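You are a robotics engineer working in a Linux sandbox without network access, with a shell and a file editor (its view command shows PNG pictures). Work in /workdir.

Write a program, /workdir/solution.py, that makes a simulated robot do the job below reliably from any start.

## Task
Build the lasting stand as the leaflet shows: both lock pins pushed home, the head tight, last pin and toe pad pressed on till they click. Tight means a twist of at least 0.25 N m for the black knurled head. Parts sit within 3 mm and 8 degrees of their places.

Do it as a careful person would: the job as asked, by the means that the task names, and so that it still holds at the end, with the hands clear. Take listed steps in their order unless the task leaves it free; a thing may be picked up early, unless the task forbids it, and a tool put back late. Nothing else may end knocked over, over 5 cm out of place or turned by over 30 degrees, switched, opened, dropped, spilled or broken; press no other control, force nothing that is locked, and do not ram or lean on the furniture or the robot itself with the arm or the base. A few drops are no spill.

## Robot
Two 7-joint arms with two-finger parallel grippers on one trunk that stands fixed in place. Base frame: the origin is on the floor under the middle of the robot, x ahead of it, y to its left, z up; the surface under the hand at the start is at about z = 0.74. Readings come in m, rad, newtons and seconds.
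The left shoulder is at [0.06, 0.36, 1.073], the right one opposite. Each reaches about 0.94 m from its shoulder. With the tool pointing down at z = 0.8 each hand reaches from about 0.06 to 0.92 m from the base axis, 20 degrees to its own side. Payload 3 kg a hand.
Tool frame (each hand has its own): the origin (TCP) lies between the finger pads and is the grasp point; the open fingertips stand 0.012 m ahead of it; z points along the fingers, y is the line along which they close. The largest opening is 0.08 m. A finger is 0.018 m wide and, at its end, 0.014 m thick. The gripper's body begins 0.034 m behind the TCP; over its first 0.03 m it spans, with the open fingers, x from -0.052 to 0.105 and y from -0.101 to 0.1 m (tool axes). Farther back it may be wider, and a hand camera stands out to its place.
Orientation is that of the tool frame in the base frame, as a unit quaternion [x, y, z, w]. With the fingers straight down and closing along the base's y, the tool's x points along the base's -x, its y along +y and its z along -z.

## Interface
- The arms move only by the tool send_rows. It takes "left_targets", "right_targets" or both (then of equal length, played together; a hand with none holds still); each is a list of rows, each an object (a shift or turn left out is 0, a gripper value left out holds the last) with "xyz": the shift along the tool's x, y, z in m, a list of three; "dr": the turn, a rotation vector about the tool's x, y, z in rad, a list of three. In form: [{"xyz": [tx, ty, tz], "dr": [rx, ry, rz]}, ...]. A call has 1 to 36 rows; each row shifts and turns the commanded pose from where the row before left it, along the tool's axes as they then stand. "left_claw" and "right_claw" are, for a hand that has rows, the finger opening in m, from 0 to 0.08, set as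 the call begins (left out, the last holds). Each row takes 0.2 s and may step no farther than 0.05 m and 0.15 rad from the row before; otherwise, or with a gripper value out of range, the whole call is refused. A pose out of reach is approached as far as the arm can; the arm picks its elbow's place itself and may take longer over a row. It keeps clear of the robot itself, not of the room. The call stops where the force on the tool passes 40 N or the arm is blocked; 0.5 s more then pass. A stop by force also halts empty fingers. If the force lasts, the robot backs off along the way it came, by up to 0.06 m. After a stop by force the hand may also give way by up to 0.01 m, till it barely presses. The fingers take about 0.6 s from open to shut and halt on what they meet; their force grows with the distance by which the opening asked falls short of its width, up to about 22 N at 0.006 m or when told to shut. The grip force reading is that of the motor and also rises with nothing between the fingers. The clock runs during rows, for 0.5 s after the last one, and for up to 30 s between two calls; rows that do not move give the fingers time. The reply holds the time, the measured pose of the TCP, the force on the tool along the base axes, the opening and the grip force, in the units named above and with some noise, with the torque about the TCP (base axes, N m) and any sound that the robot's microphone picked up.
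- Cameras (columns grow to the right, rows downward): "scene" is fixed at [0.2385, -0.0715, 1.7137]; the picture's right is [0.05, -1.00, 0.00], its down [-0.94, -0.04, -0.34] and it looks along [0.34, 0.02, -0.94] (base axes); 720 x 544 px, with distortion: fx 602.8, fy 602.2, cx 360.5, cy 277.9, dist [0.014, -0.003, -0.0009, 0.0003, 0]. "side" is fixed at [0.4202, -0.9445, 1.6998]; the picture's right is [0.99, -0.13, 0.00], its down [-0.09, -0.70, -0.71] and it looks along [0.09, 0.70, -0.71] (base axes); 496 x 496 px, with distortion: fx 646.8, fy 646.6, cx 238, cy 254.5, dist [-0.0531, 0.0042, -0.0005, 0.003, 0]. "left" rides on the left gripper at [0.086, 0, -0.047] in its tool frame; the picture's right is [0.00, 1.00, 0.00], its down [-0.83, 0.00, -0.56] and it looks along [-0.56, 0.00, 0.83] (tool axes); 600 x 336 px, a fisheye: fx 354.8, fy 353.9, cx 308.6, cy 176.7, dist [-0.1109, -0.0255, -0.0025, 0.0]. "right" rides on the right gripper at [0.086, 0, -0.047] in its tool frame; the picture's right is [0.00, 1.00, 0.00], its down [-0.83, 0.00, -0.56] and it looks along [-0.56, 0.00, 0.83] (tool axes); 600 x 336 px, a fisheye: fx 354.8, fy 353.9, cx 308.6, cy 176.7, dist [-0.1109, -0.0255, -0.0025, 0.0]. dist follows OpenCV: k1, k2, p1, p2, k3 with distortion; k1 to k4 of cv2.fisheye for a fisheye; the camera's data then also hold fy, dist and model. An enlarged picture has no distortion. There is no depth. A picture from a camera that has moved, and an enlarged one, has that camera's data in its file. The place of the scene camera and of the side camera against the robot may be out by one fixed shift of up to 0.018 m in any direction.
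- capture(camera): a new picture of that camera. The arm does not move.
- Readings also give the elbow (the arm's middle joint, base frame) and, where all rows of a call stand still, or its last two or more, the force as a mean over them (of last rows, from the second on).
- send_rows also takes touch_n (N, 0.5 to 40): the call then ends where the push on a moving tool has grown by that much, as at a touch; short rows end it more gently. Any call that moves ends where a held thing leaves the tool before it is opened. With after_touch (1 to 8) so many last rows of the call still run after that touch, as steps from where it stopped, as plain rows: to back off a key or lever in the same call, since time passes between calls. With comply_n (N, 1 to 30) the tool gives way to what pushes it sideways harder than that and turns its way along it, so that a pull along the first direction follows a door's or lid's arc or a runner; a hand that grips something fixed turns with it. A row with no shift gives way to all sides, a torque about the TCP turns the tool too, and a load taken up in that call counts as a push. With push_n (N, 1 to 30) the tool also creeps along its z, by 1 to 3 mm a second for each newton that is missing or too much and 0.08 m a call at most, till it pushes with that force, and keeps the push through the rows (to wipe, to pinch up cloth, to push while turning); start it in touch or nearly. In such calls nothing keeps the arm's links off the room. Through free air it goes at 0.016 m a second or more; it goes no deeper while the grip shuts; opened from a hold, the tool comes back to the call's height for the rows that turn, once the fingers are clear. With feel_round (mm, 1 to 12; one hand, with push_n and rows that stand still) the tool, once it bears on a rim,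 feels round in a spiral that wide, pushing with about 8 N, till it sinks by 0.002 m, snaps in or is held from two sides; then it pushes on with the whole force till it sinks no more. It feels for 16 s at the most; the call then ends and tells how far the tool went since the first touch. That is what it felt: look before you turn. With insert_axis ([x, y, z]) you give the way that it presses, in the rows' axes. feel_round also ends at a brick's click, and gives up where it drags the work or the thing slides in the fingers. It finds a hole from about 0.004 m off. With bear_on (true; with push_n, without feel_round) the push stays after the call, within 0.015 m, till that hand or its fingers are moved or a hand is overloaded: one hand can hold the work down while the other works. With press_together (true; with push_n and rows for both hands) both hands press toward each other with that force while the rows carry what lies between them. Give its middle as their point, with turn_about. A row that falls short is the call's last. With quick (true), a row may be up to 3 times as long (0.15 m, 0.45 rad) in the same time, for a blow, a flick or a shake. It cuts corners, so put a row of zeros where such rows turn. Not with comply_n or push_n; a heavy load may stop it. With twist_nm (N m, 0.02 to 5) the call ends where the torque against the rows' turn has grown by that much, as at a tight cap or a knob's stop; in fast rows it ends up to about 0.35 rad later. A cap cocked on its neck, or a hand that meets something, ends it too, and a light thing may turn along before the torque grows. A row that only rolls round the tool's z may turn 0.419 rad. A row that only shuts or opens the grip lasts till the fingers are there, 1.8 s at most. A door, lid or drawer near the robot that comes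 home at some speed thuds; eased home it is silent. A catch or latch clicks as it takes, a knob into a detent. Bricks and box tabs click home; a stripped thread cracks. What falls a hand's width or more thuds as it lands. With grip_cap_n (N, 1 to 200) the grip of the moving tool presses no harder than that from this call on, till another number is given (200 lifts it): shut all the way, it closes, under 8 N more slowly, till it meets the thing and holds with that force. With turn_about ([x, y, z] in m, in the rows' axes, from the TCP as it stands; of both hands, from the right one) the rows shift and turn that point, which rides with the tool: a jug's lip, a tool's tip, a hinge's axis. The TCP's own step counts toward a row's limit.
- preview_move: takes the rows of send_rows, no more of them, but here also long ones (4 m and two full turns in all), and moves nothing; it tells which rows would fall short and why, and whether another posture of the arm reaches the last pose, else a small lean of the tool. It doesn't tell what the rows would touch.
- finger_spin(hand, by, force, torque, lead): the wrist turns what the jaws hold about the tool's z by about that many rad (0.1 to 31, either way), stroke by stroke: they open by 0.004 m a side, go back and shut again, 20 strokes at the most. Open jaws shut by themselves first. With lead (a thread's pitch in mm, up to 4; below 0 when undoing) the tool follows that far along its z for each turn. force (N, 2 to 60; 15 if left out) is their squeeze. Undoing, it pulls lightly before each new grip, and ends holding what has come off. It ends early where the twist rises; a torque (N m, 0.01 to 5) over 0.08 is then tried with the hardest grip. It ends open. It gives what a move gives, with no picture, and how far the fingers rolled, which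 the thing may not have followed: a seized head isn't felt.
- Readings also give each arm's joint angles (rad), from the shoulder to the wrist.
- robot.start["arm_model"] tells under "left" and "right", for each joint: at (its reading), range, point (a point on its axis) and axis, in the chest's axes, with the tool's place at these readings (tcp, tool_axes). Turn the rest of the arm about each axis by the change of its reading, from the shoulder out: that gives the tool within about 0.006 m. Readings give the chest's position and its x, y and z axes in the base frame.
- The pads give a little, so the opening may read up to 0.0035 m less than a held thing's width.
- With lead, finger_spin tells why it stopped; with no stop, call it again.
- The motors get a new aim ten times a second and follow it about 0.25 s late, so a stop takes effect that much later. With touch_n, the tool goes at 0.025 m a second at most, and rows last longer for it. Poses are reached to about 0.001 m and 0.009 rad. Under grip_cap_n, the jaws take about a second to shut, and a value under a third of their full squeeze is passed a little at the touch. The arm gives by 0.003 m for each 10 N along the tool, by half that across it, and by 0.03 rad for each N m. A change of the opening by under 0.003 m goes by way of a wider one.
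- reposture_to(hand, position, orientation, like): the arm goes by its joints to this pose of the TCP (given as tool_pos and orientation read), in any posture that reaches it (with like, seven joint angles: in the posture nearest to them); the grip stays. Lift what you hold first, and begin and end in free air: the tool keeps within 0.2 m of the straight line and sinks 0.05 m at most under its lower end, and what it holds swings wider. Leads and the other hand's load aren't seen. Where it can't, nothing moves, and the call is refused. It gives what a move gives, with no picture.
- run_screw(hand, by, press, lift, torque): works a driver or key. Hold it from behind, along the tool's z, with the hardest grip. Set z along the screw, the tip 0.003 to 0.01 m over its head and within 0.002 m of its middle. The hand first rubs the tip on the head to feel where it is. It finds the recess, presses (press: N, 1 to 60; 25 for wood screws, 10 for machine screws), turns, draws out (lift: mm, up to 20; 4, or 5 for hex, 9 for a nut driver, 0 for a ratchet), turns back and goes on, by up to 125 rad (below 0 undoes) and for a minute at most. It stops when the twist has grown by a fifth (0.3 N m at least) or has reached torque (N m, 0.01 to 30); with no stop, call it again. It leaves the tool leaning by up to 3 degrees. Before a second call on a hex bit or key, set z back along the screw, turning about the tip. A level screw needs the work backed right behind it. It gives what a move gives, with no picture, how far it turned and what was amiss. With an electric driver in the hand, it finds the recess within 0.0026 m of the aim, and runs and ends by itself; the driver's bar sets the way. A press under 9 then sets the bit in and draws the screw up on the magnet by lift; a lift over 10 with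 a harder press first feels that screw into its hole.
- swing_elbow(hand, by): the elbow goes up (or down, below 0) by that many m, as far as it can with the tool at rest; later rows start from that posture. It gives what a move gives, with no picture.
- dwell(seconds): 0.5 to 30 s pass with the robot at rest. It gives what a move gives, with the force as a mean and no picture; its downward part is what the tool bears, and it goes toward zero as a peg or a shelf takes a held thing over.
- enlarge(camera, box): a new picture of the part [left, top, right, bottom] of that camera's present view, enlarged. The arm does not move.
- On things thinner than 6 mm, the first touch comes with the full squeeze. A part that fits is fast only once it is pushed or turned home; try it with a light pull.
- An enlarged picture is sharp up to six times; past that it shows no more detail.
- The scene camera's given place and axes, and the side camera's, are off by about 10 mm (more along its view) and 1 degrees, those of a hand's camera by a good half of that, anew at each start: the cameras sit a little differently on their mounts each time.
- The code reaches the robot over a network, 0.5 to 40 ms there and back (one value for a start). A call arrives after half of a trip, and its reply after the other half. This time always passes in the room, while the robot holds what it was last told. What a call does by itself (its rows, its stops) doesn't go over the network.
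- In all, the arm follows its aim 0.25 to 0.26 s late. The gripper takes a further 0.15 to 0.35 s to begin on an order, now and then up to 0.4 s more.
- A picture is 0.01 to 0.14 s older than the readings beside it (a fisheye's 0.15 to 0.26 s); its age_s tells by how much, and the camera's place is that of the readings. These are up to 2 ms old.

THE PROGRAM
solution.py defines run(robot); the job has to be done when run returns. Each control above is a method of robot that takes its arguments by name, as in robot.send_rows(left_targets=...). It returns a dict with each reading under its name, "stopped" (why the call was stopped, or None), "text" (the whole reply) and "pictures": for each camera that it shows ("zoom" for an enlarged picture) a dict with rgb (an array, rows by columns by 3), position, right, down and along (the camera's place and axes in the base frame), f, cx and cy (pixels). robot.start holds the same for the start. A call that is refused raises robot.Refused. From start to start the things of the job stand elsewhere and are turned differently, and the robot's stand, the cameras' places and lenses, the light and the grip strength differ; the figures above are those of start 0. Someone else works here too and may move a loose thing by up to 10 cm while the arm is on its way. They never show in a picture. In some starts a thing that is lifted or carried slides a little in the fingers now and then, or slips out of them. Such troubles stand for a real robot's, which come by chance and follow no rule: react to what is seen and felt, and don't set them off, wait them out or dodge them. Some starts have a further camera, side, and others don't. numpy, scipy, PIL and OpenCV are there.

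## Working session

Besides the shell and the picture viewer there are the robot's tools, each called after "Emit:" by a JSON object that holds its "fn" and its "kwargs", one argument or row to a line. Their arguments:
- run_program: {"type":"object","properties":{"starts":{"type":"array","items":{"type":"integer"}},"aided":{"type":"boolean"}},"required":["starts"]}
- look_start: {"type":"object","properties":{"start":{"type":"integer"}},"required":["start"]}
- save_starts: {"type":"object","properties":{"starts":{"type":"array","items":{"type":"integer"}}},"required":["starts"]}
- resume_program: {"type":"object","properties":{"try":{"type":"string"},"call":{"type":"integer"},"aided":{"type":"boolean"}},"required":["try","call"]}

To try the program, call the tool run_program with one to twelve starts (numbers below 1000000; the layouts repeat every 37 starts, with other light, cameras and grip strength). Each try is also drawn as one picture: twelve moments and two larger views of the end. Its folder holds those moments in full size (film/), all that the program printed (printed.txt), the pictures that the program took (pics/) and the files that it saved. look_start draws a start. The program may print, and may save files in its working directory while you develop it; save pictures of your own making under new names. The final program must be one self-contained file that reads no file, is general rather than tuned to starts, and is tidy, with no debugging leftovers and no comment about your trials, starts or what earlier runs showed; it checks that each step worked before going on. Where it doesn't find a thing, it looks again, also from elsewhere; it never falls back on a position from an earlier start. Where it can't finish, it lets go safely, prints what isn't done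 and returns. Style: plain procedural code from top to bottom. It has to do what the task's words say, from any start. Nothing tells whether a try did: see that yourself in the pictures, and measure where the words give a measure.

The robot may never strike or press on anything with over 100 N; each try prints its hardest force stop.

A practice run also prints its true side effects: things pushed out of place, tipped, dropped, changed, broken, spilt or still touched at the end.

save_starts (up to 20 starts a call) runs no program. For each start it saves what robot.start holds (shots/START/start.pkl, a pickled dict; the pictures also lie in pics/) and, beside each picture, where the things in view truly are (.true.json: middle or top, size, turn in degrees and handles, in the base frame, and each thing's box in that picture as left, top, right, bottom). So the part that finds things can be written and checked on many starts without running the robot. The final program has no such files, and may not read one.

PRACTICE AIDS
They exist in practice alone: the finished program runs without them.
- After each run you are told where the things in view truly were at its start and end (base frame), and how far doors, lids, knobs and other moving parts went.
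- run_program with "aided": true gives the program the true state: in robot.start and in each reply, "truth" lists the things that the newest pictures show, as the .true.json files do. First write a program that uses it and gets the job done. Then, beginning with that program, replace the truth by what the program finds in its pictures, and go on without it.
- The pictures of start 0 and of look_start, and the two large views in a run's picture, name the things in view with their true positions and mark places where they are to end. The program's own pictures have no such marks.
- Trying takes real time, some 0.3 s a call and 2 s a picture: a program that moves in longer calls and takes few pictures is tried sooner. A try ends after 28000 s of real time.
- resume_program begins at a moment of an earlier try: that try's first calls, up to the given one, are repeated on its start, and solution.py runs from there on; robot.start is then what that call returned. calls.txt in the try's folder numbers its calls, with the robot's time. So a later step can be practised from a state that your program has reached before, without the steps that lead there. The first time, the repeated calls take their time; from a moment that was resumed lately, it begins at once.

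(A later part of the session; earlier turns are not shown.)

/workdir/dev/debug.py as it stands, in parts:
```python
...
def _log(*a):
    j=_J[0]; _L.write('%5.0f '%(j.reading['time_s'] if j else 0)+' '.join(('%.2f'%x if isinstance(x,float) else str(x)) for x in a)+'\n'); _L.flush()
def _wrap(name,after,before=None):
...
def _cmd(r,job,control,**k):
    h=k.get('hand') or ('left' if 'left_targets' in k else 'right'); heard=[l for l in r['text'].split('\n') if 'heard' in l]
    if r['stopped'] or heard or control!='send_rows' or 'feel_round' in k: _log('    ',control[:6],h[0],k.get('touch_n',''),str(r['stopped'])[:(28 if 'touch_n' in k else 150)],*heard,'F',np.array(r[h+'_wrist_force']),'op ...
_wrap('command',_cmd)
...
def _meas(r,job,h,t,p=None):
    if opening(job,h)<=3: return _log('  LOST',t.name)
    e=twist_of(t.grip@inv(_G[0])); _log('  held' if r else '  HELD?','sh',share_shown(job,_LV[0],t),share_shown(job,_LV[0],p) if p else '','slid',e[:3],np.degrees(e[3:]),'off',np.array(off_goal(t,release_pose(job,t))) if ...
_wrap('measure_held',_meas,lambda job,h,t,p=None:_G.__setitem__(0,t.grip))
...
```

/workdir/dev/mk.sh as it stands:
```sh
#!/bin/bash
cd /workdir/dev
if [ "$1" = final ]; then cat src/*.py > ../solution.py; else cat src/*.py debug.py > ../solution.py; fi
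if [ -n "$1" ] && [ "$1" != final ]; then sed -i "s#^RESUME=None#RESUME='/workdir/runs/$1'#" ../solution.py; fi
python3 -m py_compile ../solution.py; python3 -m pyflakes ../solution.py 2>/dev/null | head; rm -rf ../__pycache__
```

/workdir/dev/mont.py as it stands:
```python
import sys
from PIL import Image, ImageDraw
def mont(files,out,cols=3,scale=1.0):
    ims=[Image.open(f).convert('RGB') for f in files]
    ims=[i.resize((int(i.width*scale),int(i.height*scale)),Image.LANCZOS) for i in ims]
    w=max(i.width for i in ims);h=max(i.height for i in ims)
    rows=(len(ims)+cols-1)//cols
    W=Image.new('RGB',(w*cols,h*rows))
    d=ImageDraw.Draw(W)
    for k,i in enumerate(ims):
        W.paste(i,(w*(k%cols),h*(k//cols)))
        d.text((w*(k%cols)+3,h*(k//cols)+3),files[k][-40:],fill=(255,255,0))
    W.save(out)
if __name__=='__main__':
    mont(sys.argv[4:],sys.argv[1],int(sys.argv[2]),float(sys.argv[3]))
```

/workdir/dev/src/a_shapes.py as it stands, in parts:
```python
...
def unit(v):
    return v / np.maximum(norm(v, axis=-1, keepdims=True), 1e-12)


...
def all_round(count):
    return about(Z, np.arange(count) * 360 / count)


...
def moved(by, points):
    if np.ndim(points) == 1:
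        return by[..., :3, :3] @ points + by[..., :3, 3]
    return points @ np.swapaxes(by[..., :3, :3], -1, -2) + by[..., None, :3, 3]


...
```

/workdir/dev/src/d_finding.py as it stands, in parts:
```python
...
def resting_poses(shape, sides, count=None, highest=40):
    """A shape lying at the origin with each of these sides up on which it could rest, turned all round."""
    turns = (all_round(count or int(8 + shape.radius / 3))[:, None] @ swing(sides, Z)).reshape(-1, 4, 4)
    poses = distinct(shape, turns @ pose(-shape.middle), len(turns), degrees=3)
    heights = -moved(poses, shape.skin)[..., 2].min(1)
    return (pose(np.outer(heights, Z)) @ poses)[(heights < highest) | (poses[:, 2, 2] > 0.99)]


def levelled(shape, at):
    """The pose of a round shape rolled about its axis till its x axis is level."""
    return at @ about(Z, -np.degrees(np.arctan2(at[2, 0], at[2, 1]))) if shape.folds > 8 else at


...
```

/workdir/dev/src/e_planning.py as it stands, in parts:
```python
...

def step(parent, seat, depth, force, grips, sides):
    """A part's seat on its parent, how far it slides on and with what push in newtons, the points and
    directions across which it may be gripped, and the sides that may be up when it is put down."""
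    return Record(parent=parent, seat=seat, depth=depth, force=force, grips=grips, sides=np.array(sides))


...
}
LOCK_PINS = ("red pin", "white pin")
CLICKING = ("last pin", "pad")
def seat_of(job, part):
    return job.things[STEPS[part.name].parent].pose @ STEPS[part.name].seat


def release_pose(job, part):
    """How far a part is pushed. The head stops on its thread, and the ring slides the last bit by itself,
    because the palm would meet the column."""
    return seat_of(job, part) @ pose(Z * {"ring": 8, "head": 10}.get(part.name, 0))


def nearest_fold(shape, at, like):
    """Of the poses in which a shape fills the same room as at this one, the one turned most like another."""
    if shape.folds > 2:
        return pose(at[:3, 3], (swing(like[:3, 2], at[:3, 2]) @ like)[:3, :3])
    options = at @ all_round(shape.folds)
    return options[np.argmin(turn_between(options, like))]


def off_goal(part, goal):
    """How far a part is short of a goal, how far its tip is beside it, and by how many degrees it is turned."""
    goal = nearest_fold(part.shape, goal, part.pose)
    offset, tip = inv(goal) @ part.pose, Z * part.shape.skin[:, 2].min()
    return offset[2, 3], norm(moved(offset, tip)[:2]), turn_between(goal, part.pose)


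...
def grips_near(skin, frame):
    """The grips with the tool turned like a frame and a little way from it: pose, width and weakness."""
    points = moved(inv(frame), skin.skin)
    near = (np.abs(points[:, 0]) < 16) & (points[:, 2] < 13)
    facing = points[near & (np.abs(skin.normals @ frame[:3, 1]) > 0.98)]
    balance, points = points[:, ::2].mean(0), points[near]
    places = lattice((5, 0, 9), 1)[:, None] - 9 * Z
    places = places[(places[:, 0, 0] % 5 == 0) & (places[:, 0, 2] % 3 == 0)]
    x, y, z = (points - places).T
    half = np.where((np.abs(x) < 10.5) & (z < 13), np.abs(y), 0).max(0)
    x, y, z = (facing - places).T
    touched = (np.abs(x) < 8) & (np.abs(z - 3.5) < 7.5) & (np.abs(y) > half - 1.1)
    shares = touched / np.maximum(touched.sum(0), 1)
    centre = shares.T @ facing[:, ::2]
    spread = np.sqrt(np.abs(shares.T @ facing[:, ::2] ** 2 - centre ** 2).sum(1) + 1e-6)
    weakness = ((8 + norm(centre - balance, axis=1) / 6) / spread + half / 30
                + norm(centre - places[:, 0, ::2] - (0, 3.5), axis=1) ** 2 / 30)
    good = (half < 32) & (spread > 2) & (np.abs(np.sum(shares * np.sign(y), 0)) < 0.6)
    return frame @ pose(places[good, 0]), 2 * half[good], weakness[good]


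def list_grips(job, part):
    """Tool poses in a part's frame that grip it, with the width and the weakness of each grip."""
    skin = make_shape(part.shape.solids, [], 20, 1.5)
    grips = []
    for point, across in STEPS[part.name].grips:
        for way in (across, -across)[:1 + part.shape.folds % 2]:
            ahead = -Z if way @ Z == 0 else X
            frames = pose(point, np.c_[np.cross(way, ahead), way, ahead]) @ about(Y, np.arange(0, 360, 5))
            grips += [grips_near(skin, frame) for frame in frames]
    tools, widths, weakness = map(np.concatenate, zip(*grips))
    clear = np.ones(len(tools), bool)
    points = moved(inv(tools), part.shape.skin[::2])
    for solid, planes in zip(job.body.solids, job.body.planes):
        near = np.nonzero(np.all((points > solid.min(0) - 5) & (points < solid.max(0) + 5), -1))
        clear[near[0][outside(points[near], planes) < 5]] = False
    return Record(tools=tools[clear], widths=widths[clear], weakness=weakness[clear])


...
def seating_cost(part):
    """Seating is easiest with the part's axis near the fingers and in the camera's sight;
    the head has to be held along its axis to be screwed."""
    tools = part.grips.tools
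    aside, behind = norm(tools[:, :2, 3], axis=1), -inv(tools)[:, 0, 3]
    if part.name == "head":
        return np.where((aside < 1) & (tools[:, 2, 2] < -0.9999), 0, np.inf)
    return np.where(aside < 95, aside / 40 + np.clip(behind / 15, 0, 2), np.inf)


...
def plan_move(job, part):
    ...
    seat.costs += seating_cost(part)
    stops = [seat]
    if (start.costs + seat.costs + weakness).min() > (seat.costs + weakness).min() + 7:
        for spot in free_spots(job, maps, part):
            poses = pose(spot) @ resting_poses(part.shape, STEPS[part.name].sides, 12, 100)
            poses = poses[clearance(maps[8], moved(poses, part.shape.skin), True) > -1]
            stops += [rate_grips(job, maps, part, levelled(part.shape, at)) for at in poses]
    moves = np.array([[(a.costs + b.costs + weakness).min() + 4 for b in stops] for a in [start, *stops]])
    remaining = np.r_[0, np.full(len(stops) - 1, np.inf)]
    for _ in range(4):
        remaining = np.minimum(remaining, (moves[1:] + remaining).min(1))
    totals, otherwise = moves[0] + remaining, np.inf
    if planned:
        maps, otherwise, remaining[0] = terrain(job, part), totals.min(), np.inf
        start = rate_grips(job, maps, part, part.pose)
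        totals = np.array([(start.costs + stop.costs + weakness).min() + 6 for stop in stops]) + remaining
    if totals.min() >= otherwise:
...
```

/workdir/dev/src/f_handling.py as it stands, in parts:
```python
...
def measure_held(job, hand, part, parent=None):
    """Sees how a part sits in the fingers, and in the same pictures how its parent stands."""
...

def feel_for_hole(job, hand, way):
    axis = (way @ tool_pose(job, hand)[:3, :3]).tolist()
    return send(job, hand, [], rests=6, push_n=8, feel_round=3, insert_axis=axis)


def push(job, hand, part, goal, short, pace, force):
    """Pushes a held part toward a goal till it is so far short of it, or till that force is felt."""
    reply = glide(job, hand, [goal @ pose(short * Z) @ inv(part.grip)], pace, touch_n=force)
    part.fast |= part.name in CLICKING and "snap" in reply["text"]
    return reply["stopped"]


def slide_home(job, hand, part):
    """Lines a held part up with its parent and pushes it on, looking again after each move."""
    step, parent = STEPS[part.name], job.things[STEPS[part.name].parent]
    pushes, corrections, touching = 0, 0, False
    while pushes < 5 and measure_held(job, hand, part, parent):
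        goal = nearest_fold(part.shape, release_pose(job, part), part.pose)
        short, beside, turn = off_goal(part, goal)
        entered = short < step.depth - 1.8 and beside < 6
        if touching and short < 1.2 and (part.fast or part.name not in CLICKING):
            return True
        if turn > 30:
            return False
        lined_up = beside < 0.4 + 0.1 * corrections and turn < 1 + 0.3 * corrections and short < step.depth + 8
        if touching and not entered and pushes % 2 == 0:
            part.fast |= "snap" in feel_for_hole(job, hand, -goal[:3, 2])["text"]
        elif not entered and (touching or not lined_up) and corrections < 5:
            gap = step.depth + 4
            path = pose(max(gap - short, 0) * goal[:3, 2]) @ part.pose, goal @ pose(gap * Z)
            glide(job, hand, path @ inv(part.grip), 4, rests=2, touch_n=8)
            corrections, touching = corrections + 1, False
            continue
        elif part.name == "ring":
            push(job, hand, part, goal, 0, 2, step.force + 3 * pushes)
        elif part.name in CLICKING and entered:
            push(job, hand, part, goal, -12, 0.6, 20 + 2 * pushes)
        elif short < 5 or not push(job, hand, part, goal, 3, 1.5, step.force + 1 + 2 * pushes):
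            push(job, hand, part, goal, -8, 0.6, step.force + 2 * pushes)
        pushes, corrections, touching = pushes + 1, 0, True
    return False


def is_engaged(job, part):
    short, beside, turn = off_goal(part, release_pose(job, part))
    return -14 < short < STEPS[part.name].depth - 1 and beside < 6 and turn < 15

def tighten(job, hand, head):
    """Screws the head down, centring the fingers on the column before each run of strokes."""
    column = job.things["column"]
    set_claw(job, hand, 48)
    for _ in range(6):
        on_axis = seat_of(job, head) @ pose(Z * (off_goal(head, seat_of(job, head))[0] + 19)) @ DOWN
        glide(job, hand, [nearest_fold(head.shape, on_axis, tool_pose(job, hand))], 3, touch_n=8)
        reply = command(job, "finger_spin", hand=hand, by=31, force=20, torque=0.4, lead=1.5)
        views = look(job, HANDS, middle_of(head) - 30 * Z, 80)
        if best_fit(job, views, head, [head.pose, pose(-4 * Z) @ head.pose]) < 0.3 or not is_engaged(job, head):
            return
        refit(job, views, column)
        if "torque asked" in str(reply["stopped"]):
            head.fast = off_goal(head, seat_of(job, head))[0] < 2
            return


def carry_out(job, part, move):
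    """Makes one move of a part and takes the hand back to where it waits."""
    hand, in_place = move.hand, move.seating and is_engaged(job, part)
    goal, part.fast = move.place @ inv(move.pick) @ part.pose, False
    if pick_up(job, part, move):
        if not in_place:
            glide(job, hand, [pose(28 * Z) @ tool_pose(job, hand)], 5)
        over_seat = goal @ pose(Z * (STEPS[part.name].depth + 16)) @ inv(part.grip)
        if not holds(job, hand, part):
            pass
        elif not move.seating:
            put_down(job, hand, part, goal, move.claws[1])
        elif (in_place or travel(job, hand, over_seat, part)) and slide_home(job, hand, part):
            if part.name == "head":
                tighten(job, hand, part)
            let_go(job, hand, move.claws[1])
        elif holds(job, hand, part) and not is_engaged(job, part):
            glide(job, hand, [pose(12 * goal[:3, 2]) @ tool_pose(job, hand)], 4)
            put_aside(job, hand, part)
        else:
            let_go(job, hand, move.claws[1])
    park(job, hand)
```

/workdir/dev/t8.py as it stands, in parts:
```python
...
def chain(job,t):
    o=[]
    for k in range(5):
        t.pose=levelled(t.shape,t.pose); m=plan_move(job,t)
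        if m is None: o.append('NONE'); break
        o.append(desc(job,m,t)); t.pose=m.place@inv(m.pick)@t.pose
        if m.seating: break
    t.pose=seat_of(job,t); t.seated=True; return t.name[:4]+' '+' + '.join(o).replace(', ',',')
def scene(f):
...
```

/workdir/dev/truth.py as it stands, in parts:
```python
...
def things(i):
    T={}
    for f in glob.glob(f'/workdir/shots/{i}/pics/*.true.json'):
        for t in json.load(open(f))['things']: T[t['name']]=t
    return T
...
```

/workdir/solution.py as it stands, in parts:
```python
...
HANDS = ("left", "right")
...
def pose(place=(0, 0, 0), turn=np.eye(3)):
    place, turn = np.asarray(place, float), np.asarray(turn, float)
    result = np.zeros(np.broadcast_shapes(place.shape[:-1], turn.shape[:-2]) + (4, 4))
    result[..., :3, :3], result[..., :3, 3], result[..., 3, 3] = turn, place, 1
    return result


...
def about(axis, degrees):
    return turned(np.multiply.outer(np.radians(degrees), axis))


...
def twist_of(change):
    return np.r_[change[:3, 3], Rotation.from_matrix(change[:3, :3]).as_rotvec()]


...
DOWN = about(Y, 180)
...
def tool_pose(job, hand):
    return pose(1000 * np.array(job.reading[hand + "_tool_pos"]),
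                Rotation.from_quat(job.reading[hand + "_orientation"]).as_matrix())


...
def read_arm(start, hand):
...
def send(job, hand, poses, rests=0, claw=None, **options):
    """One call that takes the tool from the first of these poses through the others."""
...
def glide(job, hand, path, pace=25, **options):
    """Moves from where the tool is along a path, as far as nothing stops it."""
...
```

```bash
cd /workdir; cat $(ls -d runs/* | tail -1)/log.txt
```

```text
   14 fixture foot 0.84 [628.4   8. ]
   45 calibrate True [625.1  15.4 754.6] [624.9  15.5 755. ]
   45 fixture leaflet 0.89 [936.2 100.9]
   45 fixture tray 0.58 [ 823.6 -555.5]
   45 locate post [  66 -246   48] z[ 0. -0.  1.] 0.84
   45 locate last pin [  66 -346   38] z[0. 0. 1.] 0.83
   45 locate arm [-152  -23   21] z[-0. -0.  1.] 0.76
   45 locate holder [-24 160  11] z[-0. -0.  1.] 0.84
   45 locate red pin [-100 -236   11] z[-0.  1.  0.] 0.80
   45 locate ring [-154  267    6] z[0. 0. 1.] 0.67
   45 locate column [-158  131   68] z[-0.  0.  1.] 0.82
   45 locate pad [ -74 -392    9] z[0. 0. 1.] 0.84
   45 locate head [   4 -234   16] z[-0.  0.  1.] 0.85
   45 locate white pin [-105 -306   11] z[-1. -0. -0.] 0.66
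   45 locate column [-158  131   68] z[-0. -0.  1.] 0.82
   45 PLAN column right seat [  0.   0. 109.] w18 0>-0 [16. 16.]
  102   pick True 0.86 op 18.00
  108   held sh 0.88 0.88 slid [ 0.  -0.4  1.1] [-0.  -0.4 -0. ] off [56.8  0.2  0.7]
  110   held sh 0.86 0.91 slid [-0.2 -0.   0.2] [-0.  -0.   0.2] off [42.7  0.8  0.3]
  112   held sh 0.88 0.89 slid [ 0.2  0.  -0.2] [ 0.1  0.  -0.2] off [44.   0.8  0.7]
  113   held sh 0.87 0.89 slid [-0.  0.  0.] [-0.   0.   0.2] off [43.8  0.3  0.4]
  123      send_r r 6 stopped in row 10 (right han F [ 1.3  0.1 -4.4] op 18.0 
  123   held sh 0.89 0.91 slid [0.1 0.  0.1] [-0.   0.  -0.2] off [0.9 0.5 0.5]
  131 locate column [ 0  0 91] z[-0. -0.  1.] 0.77
  131 HOME column [0.  0.  0.6] 0.83 False real 226
  131 locate red pin [-100 -236   11] z[-0.  1.  0.] 0.83
  131 PLAN red pin left seat [  0.  -11.5  22.9] w22 -24>-25 [16. 16.]
  142   pick True 0.86 op 20.80
  148    travel True left [ 0.5 -0.3 -0.1] joints [ 1.2  0.6 -0.5  2.3 -0.3  0.   1.1] dev [ 0.5  0.1 -0.4  0.1  0.8 -0.2 -0.6]
  148   held sh 0.84 0.88 slid [ 1.5 -0.1 -1.5] [ 0.2 -0.2  0.3] off [49.9  1.2  0.6]
  150   held sh 0.84 0.87 slid [-0.1 -0.1  0.1] [-0.2  0.   0.3] off [36.5  0.3  0.2]
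  158      send_r l 4 stopped in row 12 (left hand F [-1.3  0.2  0. ] op 20.8 
  158   held sh 0.80 0.88 slid [ 0.1  0.1 -0.1] [ 0.3  0.  -0.1] off [0.5 0.5 0.3]
  166 locate red pin [-19   0  45] z[-0.  1. -0.] 0.81
  166 HOME red pin [0.8 0.9 1.8] 0.83 False real 285
  166 locate holder [-24 160  10] z[-0. -0.  1.] 0.86
  166 PLAN holder left seat [ 0.  74.7 24.2] w56 15>15 [16. 16.]
  177   pick True 0.77 op 55.30
  183   held sh 0.90 0.86 slid [ 1.7  0.2 -0.3] [ 0.7  0.7 -0.7] off [74.3  6.   1.9]
  185   held sh 0.90 0.87 slid [ 0.  0. -0.] [-0.  -0.2 -0.1] off [62.2  0.6  0.4]
  186   held sh 0.89 0.88 slid [-0.  0. -0.] [ 0.1 -0.1  0. ] off [61.7  0.8  0.5]
  188   held sh 0.90 0.87 slid [ 0.  -0.   0.1] [-0.  0. -0.] off [61.5  1.1  0.4]
  189   held sh 0.90 0.88 slid [-0. -0.  0.] [ 0.  -0.1 -0. ] off [62.1  0.3  0.2]
  198      send_r l 6 stopped in row 17 (left hand F [2.  1.3 1.3] op 54.8 
  198   held sh 0.85 0.79 slid [-0.6  0.5  3.5] [-0.2 22.3 -1.8] off [41.7  0.7 23.4]
  203      send_r l 8 stopped in row 15 (left hand F [-0.7 -3.2 -1.4] op 48.8 
  203   held sh 0.82 0.73 slid [ 8.2 -0.3 -0.7] [ 0.8 28.   0.3] off [49.4  5.7 34.2]
  203   SLIDE FAILED holder
  207      send_r l  stopped in row 8 (left hand): the force on the tool passed its limit at 40 N (the readings are from after the stop); the commanded pose is now the mea heard: thud F [ 0.9  0.6 -1.4] op 21.5 
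  207    travel False left [  95.5 -161.5  162.8] joints [ 0.3  0.4  0.3  1.7  0.   1.1 -1.4] dev [-0.  -0.1  0.3 -0.3 -0.2 -0.1  1.5]
  210   PUT ASIDE holder
  214 locate holder [-137   82   16] z[-0.4  0.2 -0.9] 0.85
  214 fixture foot 0.72 [615.   28.7]
  214 locate holder [-137   82   16] z[-0.4  0.2 -0.9] 0.85
  214 NO PLAN holder
```

```bash
cd /workdir/runs/022_start111; ls v_*; python3 ../../dev/mont.py /tmp/m.png 2 0.9 v_0113* v_0150* v_0189* v_019[78]*
cat > /workdir/dev/x1.py <<'E'
def run(robot):
    np.set_printoptions(precision=2,suppress=True,linewidth=200)
    job=Record(robot=robot,reading=dict(robot.start),overviews=[],arms={h:read_arm(robot.start,h) for h in HANDS})
    h='left'; L=open('log.txt','w')
    G=pose((600,150,1000))@about(Y,-15)@DOWN
    glide(job,h,[G],10,rests=2); C=G
    def go(d,n=1,rests=2,**k):
        nonlocal C
        P=[pose(np.array(d)*i/n)@C for i in range(n+1)]; send(job,h,P,rests=rests,**k); C=P[-1]; M=tool_pose(job,h)
        print(d,n,k or '',(M-C)[:3,3],np.degrees(twist_of(M@inv(C))[3:]),file=L)
    for i in range(3): go((0,0,0))
    for s in (1,-1):
        for i in range(5): go((.3*s,0,0))
    for s in (1,-1):
        for i in range(5): go((0,.3*s,0))
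    for i in range(6): go((0,0,-4),3)
    for i in range(3): go((0,0,4),3)
    for i in range(6): go((0,0,-4),3,touch_n=6)
    for s in (1,-1,1,-1): go((s,s,0),touch_n=6)
E
cd /workdir/dev; cat src/a_* src/b_* x1.py > ../solution.py
```

```text
v_0108_column.jpg
v_0110_column.jpg
v_0112_column.jpg
v_0113_column.jpg
v_0122_column.jpg
v_0130_homecolumn.jpg
v_0147_redpin.jpg
v_0149_redpin.jpg
v_0158_redpin.jpg
v_0166_homeredpin.jpg
v_0182_holder.jpg
v_0185_holder.jpg
v_0186_holder.jpg
v_0187_holder.jpg
v_0189_holder.jpg
v_0198_holder.jpg
v_0202_holder.jpg
v_0214_foundholder.jpgTraceback (most recent call last):
  File "/workdir/runs/022_start111/../../dev/mont.py", line 15, in <module>
    mont(sys.argv[4:],sys.argv[1],int(sys.argv[2]),float(sys.argv[3]))
    ~~~~^^^^^^^^^^^^^^^^^^^^^^^^^^^^^^^^^^^^^^^^^^^^^^^^^^^^^^^^^^^^^^
  File "/workdir/runs/022_start111/../../dev/mont.py", line 4, in mont
    ims=[Image.open(f).convert('RGB') for f in files]
         ~~~~~~~~~~^^^
    fp = builtins.open(filename, "rb")
FileNotFoundError: [Errno 2] No such file or directory: 'v_0150*'
```

View /tmp/m.png

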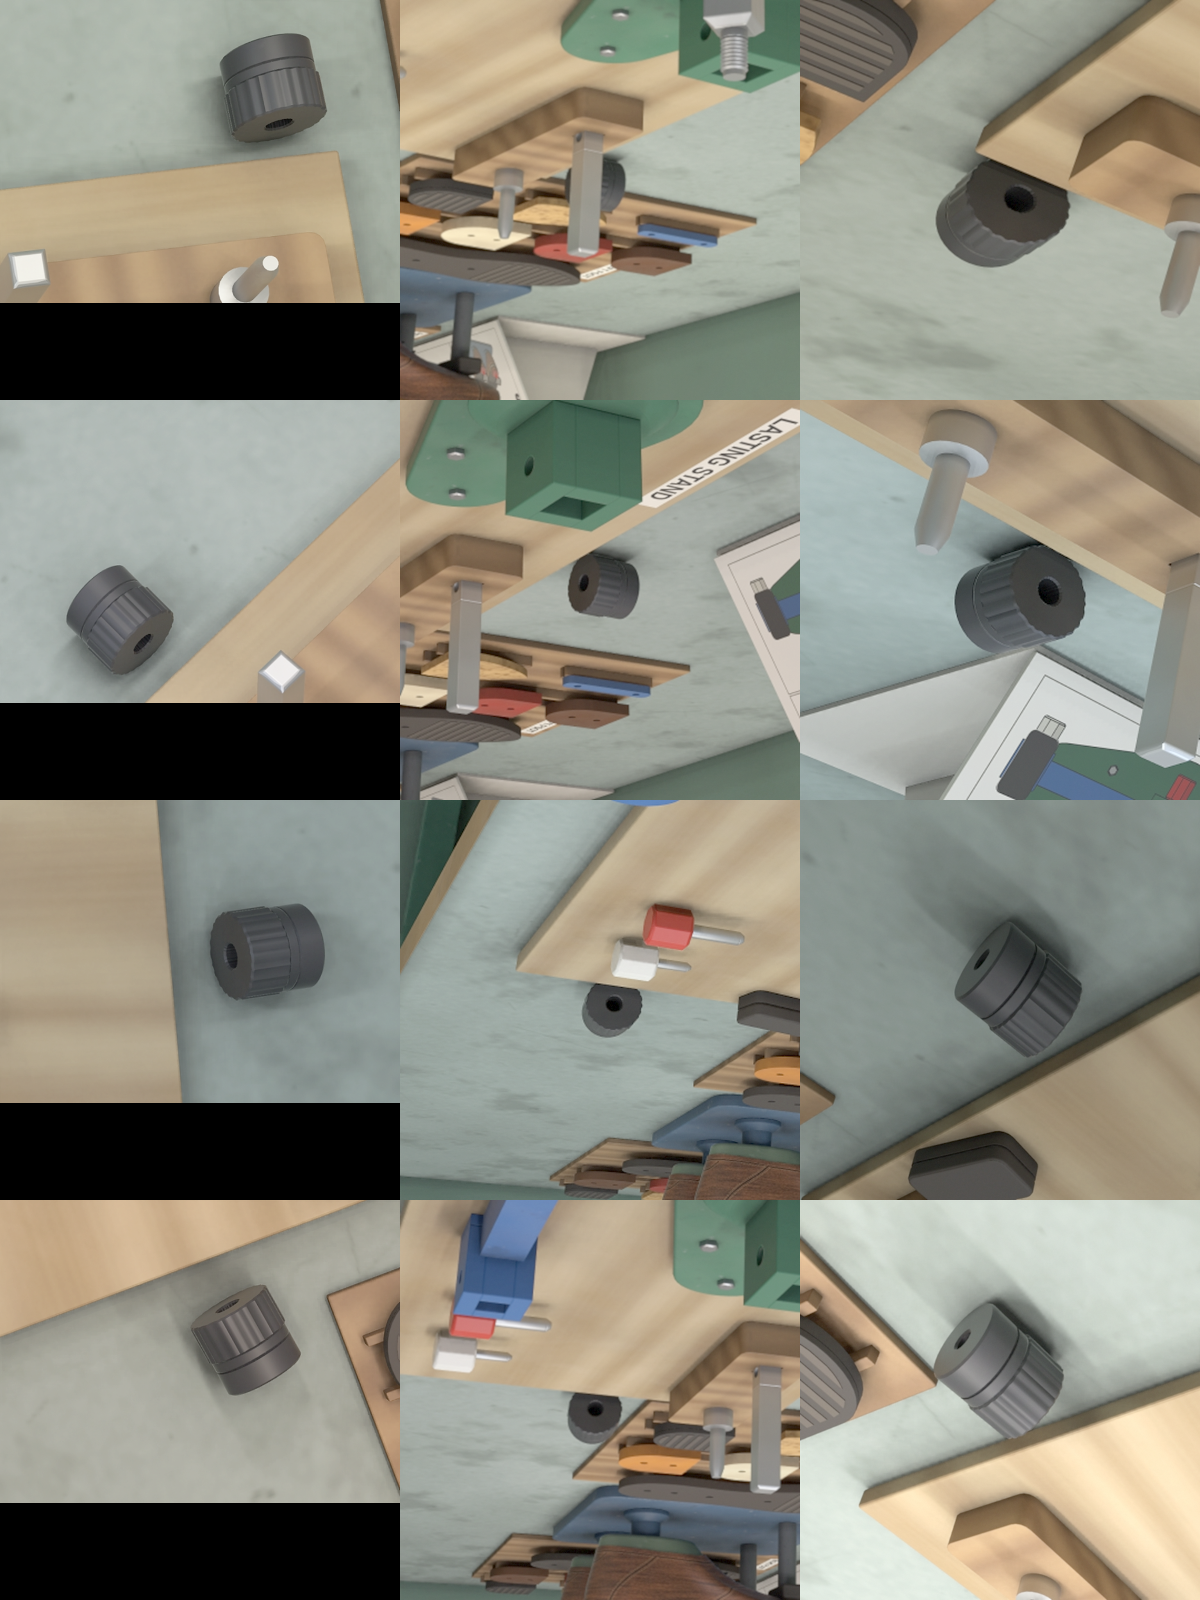

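Emit:
{"fn": "run_program", "kwargs": {
  "starts": [111],
  "aided": true
}}

```text
start 111: the program ran to its end; ended at 56 s after 43 calls; force stops 0; side effects: none; picture: runs/023_start111/film.png
truly, at the start (base frame, m): steel column middle [0.467, 0.146, 0.823], turned 48.0 degrees; red lock pin middle [0.525, -0.22, 0.765], turned -90.0 degrees; yellow tack holder middle [0.601, 0.175, 0.765], turned 82.0 degrees; brass height ring middle [0.472, 0.282, 0.76], turned -149.0 degrees; blue toe arm middle [0.474, -0.007, 0.775], turned -74.0 degrees; square toe post middle [0.69, -0.23, 0.801], turned -90.0 degrees; white lock pin middle [0.52, -0.29, 0.765], turned -90.0 degrees; black knurled head middle [0.628, -0.218, 0.77], turned -131.0 degrees; steel last pin middle [0.69, -0.33, 0.792], turned -90.0 degrees; rubber toe pad middle [0.55, -0.376, 0.763], turned 124.0 degrees; green cast foot middle [0.625, -0.029, 0.785], turned -90.0 degrees; stand leaflet middle [0.938, 0.101, 0.873], turned -79.0 degrees; stand kit board middle [0.605, -0.03, 0.759], turned -90.0 degrees; black heel top piece middle [0.708, -0.457, 0.759], turned 0.0 degrees; left-foot cork filler middle [0.814, -0.456, 0.757], turned 0.0 degrees
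truly, at the end (base frame, m): steel column middle [0.467, 0.146, 0.823], turned 48.0 degrees; red lock pin middle [0.525, -0.22, 0.765], turned -90.0 degrees; yellow tack holder middle [0.601, 0.175, 0.765], turned 82.0 degrees; brass height ring middle [0.472, 0.282, 0.76], turned -149.0 degrees; blue toe arm middle [0.474, -0.007, 0.775], turned -74.0 degrees; square toe post middle [0.69, -0.23, 0.801], turned -90.0 degrees; white lock pin middle [0.52, -0.29, 0.765], turned -90.0 degrees; black knurled head middle [0.628, -0.218, 0.77], turned -131.0 degrees; steel last pin middle [0.69, -0.33, 0.792], turned -90.0 degrees; rubber toe pad middle [0.55, -0.376, 0.763], turned 124.0 degrees; green cast foot middle [0.625, -0.029, 0.785], turned -90.0 degrees; stand kit board middle [0.605, -0.03, 0.759], turned -90.0 degrees; stand leaflet middle [0.938, 0.101, 0.873], turned -79.0 degrees; black heel top piece middle [0.708, -0.457, 0.759], turned 0.0 degrees; left-foot cork filler middle [0.814, -0.456, 0.757], turned 0.0 degrees
```

```bash
cd /workdir; cat $(ls -d runs/* | tail -1)/log.txt
```

```text
(0, 0, 0) 1  [ 0.1  0.4 -0.1] [-0.01  0.3   0.11]
(0, 0, 0) 1  [ 0.1  0.4 -0.1] [-0.01  0.3   0.11]
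(0, 0, 0) 1  [ 0.1  0.4 -0.1] [-0.01  0.3   0.11]
(0.3, 0, 0) 1  [-0.2  0.4 -0.1] [-0.01  0.3   0.11]
(0.3, 0, 0) 1  [ 0.3 -0.4 -0.3] [-0.01  0.3   0.11]
(0.3, 0, 0) 1  [ 0.1 -0.4 -0.3] [-0.01  0.3   0.11]
(0.3, 0, 0) 1  [ 0.3  0.3 -0.1] [-0.01  0.3   0.11]
(0.3, 0, 0) 1  [ 0.9 -0.1 -0.3] [-0.01  0.3   0.11]
(-0.3, 0, 0) 1  [ 1.2 -0.1 -0.2] [-0.01  0.3   0.11]
(-0.3, 0, 0) 1  [ 1.5 -0.1 -0.2] [-0.01  0.3   0.11]
(-0.3, 0, 0) 1  [0.8 0.3 0. ] [-0.01  0.3   0.11]
(-0.3, 0, 0) 1  [ 0.7 -0.4 -0.2] [-0.01  0.3   0.11]
(-0.3, 0, 0) 1  [ 0.2  0.1 -0.1] [-0.01  0.3   0.11]
(0, 0.3, 0) 1  [ 0.2 -0.2 -0.1] [-0.01  0.3   0.11]
(0, 0.3, 0) 1  [ 0.2 -0.5 -0.1] [-0.01  0.3   0.11]
(0, 0.3, 0) 1  [ 0.6 -0.  -0.3] [-0.01  0.3   0.11]
(0, 0.3, 0) 1  [ 0.6 -0.3 -0.3] [-0.01  0.3   0.11]
(0, 0.3, 0) 1  [-0.2 -0.  -0.1] [-0.01  0.3   0.11]
(0, -0.3, 0) 1  [-0.2  0.3 -0.2] [-0.01  0.3   0.11]
(0, -0.3, 0) 1  [ 0.4 -1.  -0.1] [-0.01  0.3   0.11]
(0, -0.3, 0) 1  [ 0.4 -0.7  0. ] [-0.01  0.3   0.11]
(0, -0.3, 0) 1  [ 0.4 -0.4 -0.1] [-0.01  0.3   0.11]
(0, -0.3, 0) 1  [ 0.4 -0.1 -0.1] [-0.01  0.3   0.11]
(0, 0, -4) 3  [ 0.  -0.1  0.2] [-0.01  0.3   0.11]
(0, 0, -4) 3  [ 1.   0.3 -0.5] [-0.01  0.3   0.11]
(0, 0, -4) 3  [1.1 0.5 0. ] [-0.01  0.3   0.11]
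(0, 0, -4) 3  [0.6 0.4 0.1] [-0.01  0.3   0.11]
(0, 0, -4) 3  [ 0.7  0.4 -0.3] [-0.01  0.3   0.11]
(0, 0, -4) 3  [ 1.   0.  -0.2] [-0.01  0.3   0.11]
(0, 0, 4) 3  [0.9 0.1 0. ] [-0.01  0.3   0.11]
(0, 0, 4) 3  [0.9 0.  0. ] [-0.01  0.3   0.11]
(0, 0, 4) 3  [ 0.8  0.1 -0.5] [-0.01  0.3   0.11]
(0, 0, -4) 3 {'touch_n': 6} [ 0.6 -0.2  0.1] [-0.01  0.3   0.11]
(0, 0, -4) 3 {'touch_n': 6} [ 0.6 -0.2  0.1] [-0.01  0.3   0.11]
(0, 0, -4) 3 {'touch_n': 6} [ 0.7 -0.4  0. ] [-0.01  0.3   0.11]
(0, 0, -4) 3 {'touch_n': 6} [ 0.7  0.1 -0.1] [-0.01  0.3   0.11]
(0, 0, -4) 3 {'touch_n': 6} [ 1.4 -0.7 -0.9] [-0.01  0.3   0.11]
(0, 0, -4) 3 {'touch_n': 6} [ 1.4  0.5 -0.6] [-0.01  0.3   0.11]
(1, 1, 0) 1 {'touch_n': 6} [ 1.   0.3 -0.7] [-0.01  0.3   0.11]
(-1, -1, 0) 1 {'touch_n': 6} [ 1.   0.2 -0.3] [-0.01  0.3   0.11]
(1, 1, 0) 1 {'touch_n': 6} [ 1.5 -0.1 -0.3] [-0.01  0.3   0.11]
(-1, -1, 0) 1 {'touch_n': 6} [1.8 0.3 0.1] [-0.01  0.3   0.11]
```

```bash
cd /workdir/dev; export OMP_NUM_THREADS=1 OPENBLAS_NUM_THREADS=1; python3 - <<'E'
s=open('src/e_planning.py').read()
a=s.index('def step('); b=s.index('LOCK_PINS =')
s=s[:a]+'''def step(parent, seat, depth, force, grips, sides, loose=0):
    """A part's seat on its parent; how far it slides on in a close fit, and with what push in newtons; the
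    points and directions across which it may be gripped; the sides that may be up when it is put down; and
    how far it passes loosely over the column's stud before the close fit begins."""
    return Record(parent=parent, seat=seat, depth=depth, force=force, grips=grips, sides=unit(np.array(sides)),
                  clear=depth + loose)


FROM_FRONT = about(Y, -90)
STEPS = {
    "column": step("foot", pose(22 * Z), 40, 6,
                   [(100 * Z, X), (100 * Z, Y)] + [(60 * Z, way) for way in all_round(12)[:6, :3, 0]], [Z, X]),
    "red pin": step("foot", pose((-23, 0, 46)) @ FROM_FRONT, 33, 4, [(12 * Z, X)], [X]),
    "holder": step("column", pose(80 * Z), 42, 3,
                   [(5 * Z, X), ((0, 28.4, 5), X), ((0, 28.4, 5), Z), ((0, 66, 11), X)], [Z, Z - 2 * Y], 16),
    "ring": step("column", pose(90 * Z), 24, 5, [(6 * Z, X)], [Z], 16),
    "arm": step("column", pose(102 * Z), 20, 3,
                [(11 * Z, X), ((0, -45, 11), X), ((0, -75, 11), X), ((0, -150, 32), Y)], [Z, X, -X, Y], 16),
    "head": step("column", pose(124 * Z), 4, 4, [(16 * Z, X)], [Z, X]),
    "last pin": step("head", pose(23 * Z), 9, 5, [(33 * Z, X), (15 * Z, X)], [X]),
    "post": step("arm", pose((0, -150, 6)), 36, 5, [(z * Z, way) for z in (50, 72) for way in (X, Y)], [X]),
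    "white pin": step("arm", pose((-17, -150, 28)) @ FROM_FRONT, 23, 3, [(12 * Z, X)], [X]),
    "pad": step("post", pose(87 * Z) @ about(Z, 90), 8, 5, [(9 * Z, X), (9 * Z, Y)], [Z, -Z, X, Y]),
}
'''+s[b:]
s=s.replace('''pose, width and weakness."""''','''pose, width, weakness, and
    how easily a push along the part's axis would turn the part in the fingers."""''')
s=s.replace('''    return frame @ pose(places[good, 0]), 2 * half[good], weakness[good]''','''    leverage = norm(moved(frame, np.insert(centre, 1, 0, 1))[:, :2], axis=1) / spread
    return frame @ pose(places[good, 0]), 2 * half[good], weakness[good], leverage[good]''')
s=s.replace("tools, widths, weakness = map","tools, widths, weakness, leverage = map").replace("weakness=weakness[clear])","weakness=weakness[clear], leverage=leverage[clear])")
s=s.replace("np.where(aside < 95, aside / 40 + np.clip(behind / 15, 0, 2), np.inf)","np.where(aside < 95, part.grips.leverage / 2 + np.clip(behind / 15, 0, 2), np.inf)")
s=s.replace("norm(centre - balance, axis=1) / 6)","norm(centre - balance, axis=1) / 3)")
s=s.replace('''    remaining = np.r_[0,''','''    upright = np.array([0] + [stop.at[2, 2] for stop in stops[1:]])
    moves[1:][(upright > 0.3) & (upright < 0.99)] = np.where(upright >= 0.99, 4, np.inf)  # A leaning part settles flat.
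    remaining = np.r_[0,''')
open('src/e_planning.py','w').write(s)

s=open('src/f_handling.py').read()
a=s.index('def feel_for_hole'); b=s.index('def tighten')
s=s[:a]+'''def push(job, hand, part, goal, short, pace, force):
    """Pushes a held part toward a goal till it is so far short of it, or till that force is felt."""
    reply = glide(job, hand, [goal @ pose(short * Z) @ inv(part.grip)], pace, touch_n=force)
    part.fast |= part.name in CLICKING and "snap" in reply["text"]
    return reply["stopped"]


def feel_for_hole(job, hand, part, goal, force):
    axis = -goal[:3, 2] @ tool_pose(job, hand)[:3, :3]
    reply = send(job, hand, [], rests=6, push_n=force, feel_round=2.5, insert_axis=axis.tolist())
    part.fast |= part.name in CLICKING and "heard: snap" in reply["text"]


def line_up(job, hand, part, goal, gap):
    """Moves a held part onto a goal's axis, a gap short of the goal; if it is nearer, it draws back first."""
    drawn_back = pose(max(gap - off_goal(part, goal)[0], 0) * goal[:3, 2]) @ part.pose
    glide(job, hand, [drawn_back, goal @ pose(gap * Z)] @ inv(part.grip), 4, rests=2, touch_n=6)


def slide_home(job, hand, part):
    """Lines a held part up with its parent and pushes it on, looking again after each move."""
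    step = STEPS[part.name]
    pushes, corrections, touching = 0, 0, False
    while measure_held(job, hand, part, job.things[step.parent]):
        goal = nearest_fold(part.shape, release_pose(job, part), part.pose)
        short, beside, turn = off_goal(part, goal)
        if touching and short < 1.5 and (part.fast or part.name not in CLICKING):
            return True
        if turn > 30 or pushes == 7 or corrections == 6:
            return False
        entered, force = short < step.depth - 3 and beside < 4, step.force + pushes
        astray = beside > 0.8 + 0.3 * corrections or turn > 1.5 + 0.5 * corrections
        if entered:
            gap = short if turn > 4 and not corrections else None
        elif beside > 3 or turn > 8:
            gap = short + 2 if is_engaged(job, part) else step.clear + 4
        else:
            again = pushes % 2 == 0 if touching else astray or short > step.depth + 7
            gap = step.depth + 3 if again else None
        if gap is not None:
            line_up(job, hand, part, goal, gap)
            corrections, touching = corrections + 1, False
            continue
        if part.name in CLICKING and entered:
            push(job, hand, part, goal, -12, 0.6, 18 + 2 * pushes)
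        elif touching and pushes % 2 and (short > 4 or not entered):
            feel_for_hole(job, hand, part, goal, force)
        elif short < 6 or not push(job, hand, part, goal, 3, 1.5, force):
            push(job, hand, part, goal, 0 if part.name == "ring" else -8, 0.6, force)
        pushes, corrections, touching = pushes + 1, 0, True
    return False


def is_engaged(job, part):
    """Whether a part is on its parent, however far."""
    short, beside, turn = off_goal(part, release_pose(job, part))
    return -14 < short < STEPS[part.name].clear - 1 and beside < 8 and turn < 45


'''+s[b:]
s=s.replace("STEPS[part.name].depth + 16","STEPS[part.name].clear + 14")
s=s.replace("""            glide(job, hand, [pose(12 * goal[:3, 2]) @ tool_pose(job, hand)], 4)""","""            glide(job, hand, [pose(20 * goal[:3, 2]) @ tool_pose(job, hand)], 4, touch_n=8)""")
open('src/f_handling.py','w').write(s)
s=open('debug.py').read()
s=s.replace("'%5.0f '%","'%5d '%").replace("if p else ''); _draw","if p else '','F',np.array(job.reading[h+'_wrist_force'])); _draw")
s=s.replace("    if r['stopped'] or heard","    if 'feel_round' in k: heard+=[l[:150] for l in r['text'].split('\\n') if 'feel' in l or 'felt' in l]\n    if r['stopped'] or heard")
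open('debug.py','w').write(s)
E
cat > t9.py <<'E'
from t8 import *
for f in SETS[::5]:
    d,job=scene(f)
    for n in STEPS:
        t=job.things[n]
        if n in('holder','arm'): print(d['id'],chain(job,t))
        for s,nm in ((-Z,'-Z'),(X,'X')):
            if (n,nm) not in [('holder','-Z'),('holder','X'),('arm','-Z'),('pad','-Z'),('pad','X'),('head','-Z'),('column','X'),('post','X'),('last pin','X'),('ring','X')]: continue
            if n=='holder' and nm=='-Z': s=unit(-Z+.2*Y)
            t.pose=levelled(t.shape,pose(d['S']+(-95,-130,0))@resting_poses(t.shape,s[None],7)[-1]); print('    ',nm,chain(job,t))
        t.pose=seat_of(job,t); t.seated=True
E
python3 t9.py; ./mk.sh
```

```text
column 4914 2.2; red pin 1103 0.2; holder 4398 1.3; ring 1124 0.1; arm 4675 2.5; head 1397 0.2; last pin 1525 0.3; post 3911 0.6; white pin 1272 0.2; pad 2989 0.3;      X colu r w18 35>-55
34 hold l w56 11>10
     -Z hold NONE
     X hold l w10 45>-51 + r w40 13>-50
     X ring r w40 40>-50
34 arm l w22 0>0
     -Z arm l w22 30>-60 + l w42 60>-30
     -Z head r w37 -35>55 + l w37 -30>60 + l w37 0>0
     X last r w10 40>-50
     X post r w14 50>-40
     -Z pad r w30 -30>60 + r w30 45>-45
     X pad r w56 45>-45
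     X colu r w34 35>-55
22 hold l w56 15>15
     -Z hold NONE
     X hold l w10 45>-51 + r w40 13>-50
     X ring r w40 40>-50
22 arm l w42 10>10
     -Z arm l w22 30>-60 + l w42 60>-30
     -Z head l w37 -35>55 + r w37 -30>60 + l w37 0>0
     X last r w10 40>-50
     X post r w14 50>-40
     -Z pad l w30 50>-40 + r w30 55>-35
     X pad r w56 45>-45
     X colu r w18 45>-45
6 hold l w56 15>15
     -Z hold NONE
     X hold l w10 40>-55 + l w40 -13>50
     X ring r w40 40>-50
6 arm l w34 55>-35 + l w22 5>5
     -Z arm l w22 30>-60 + l w42 60>-30
     -Z head r w37 -30>60 + r w37 10>10 + r w37 60>-30 + l w37 0>0
     X last r w10 40>-50
     X post r w14 50>-40
     -Z pad l w30 50>-40 + r w30 45>-45
     X pad r w56 45>-45
```

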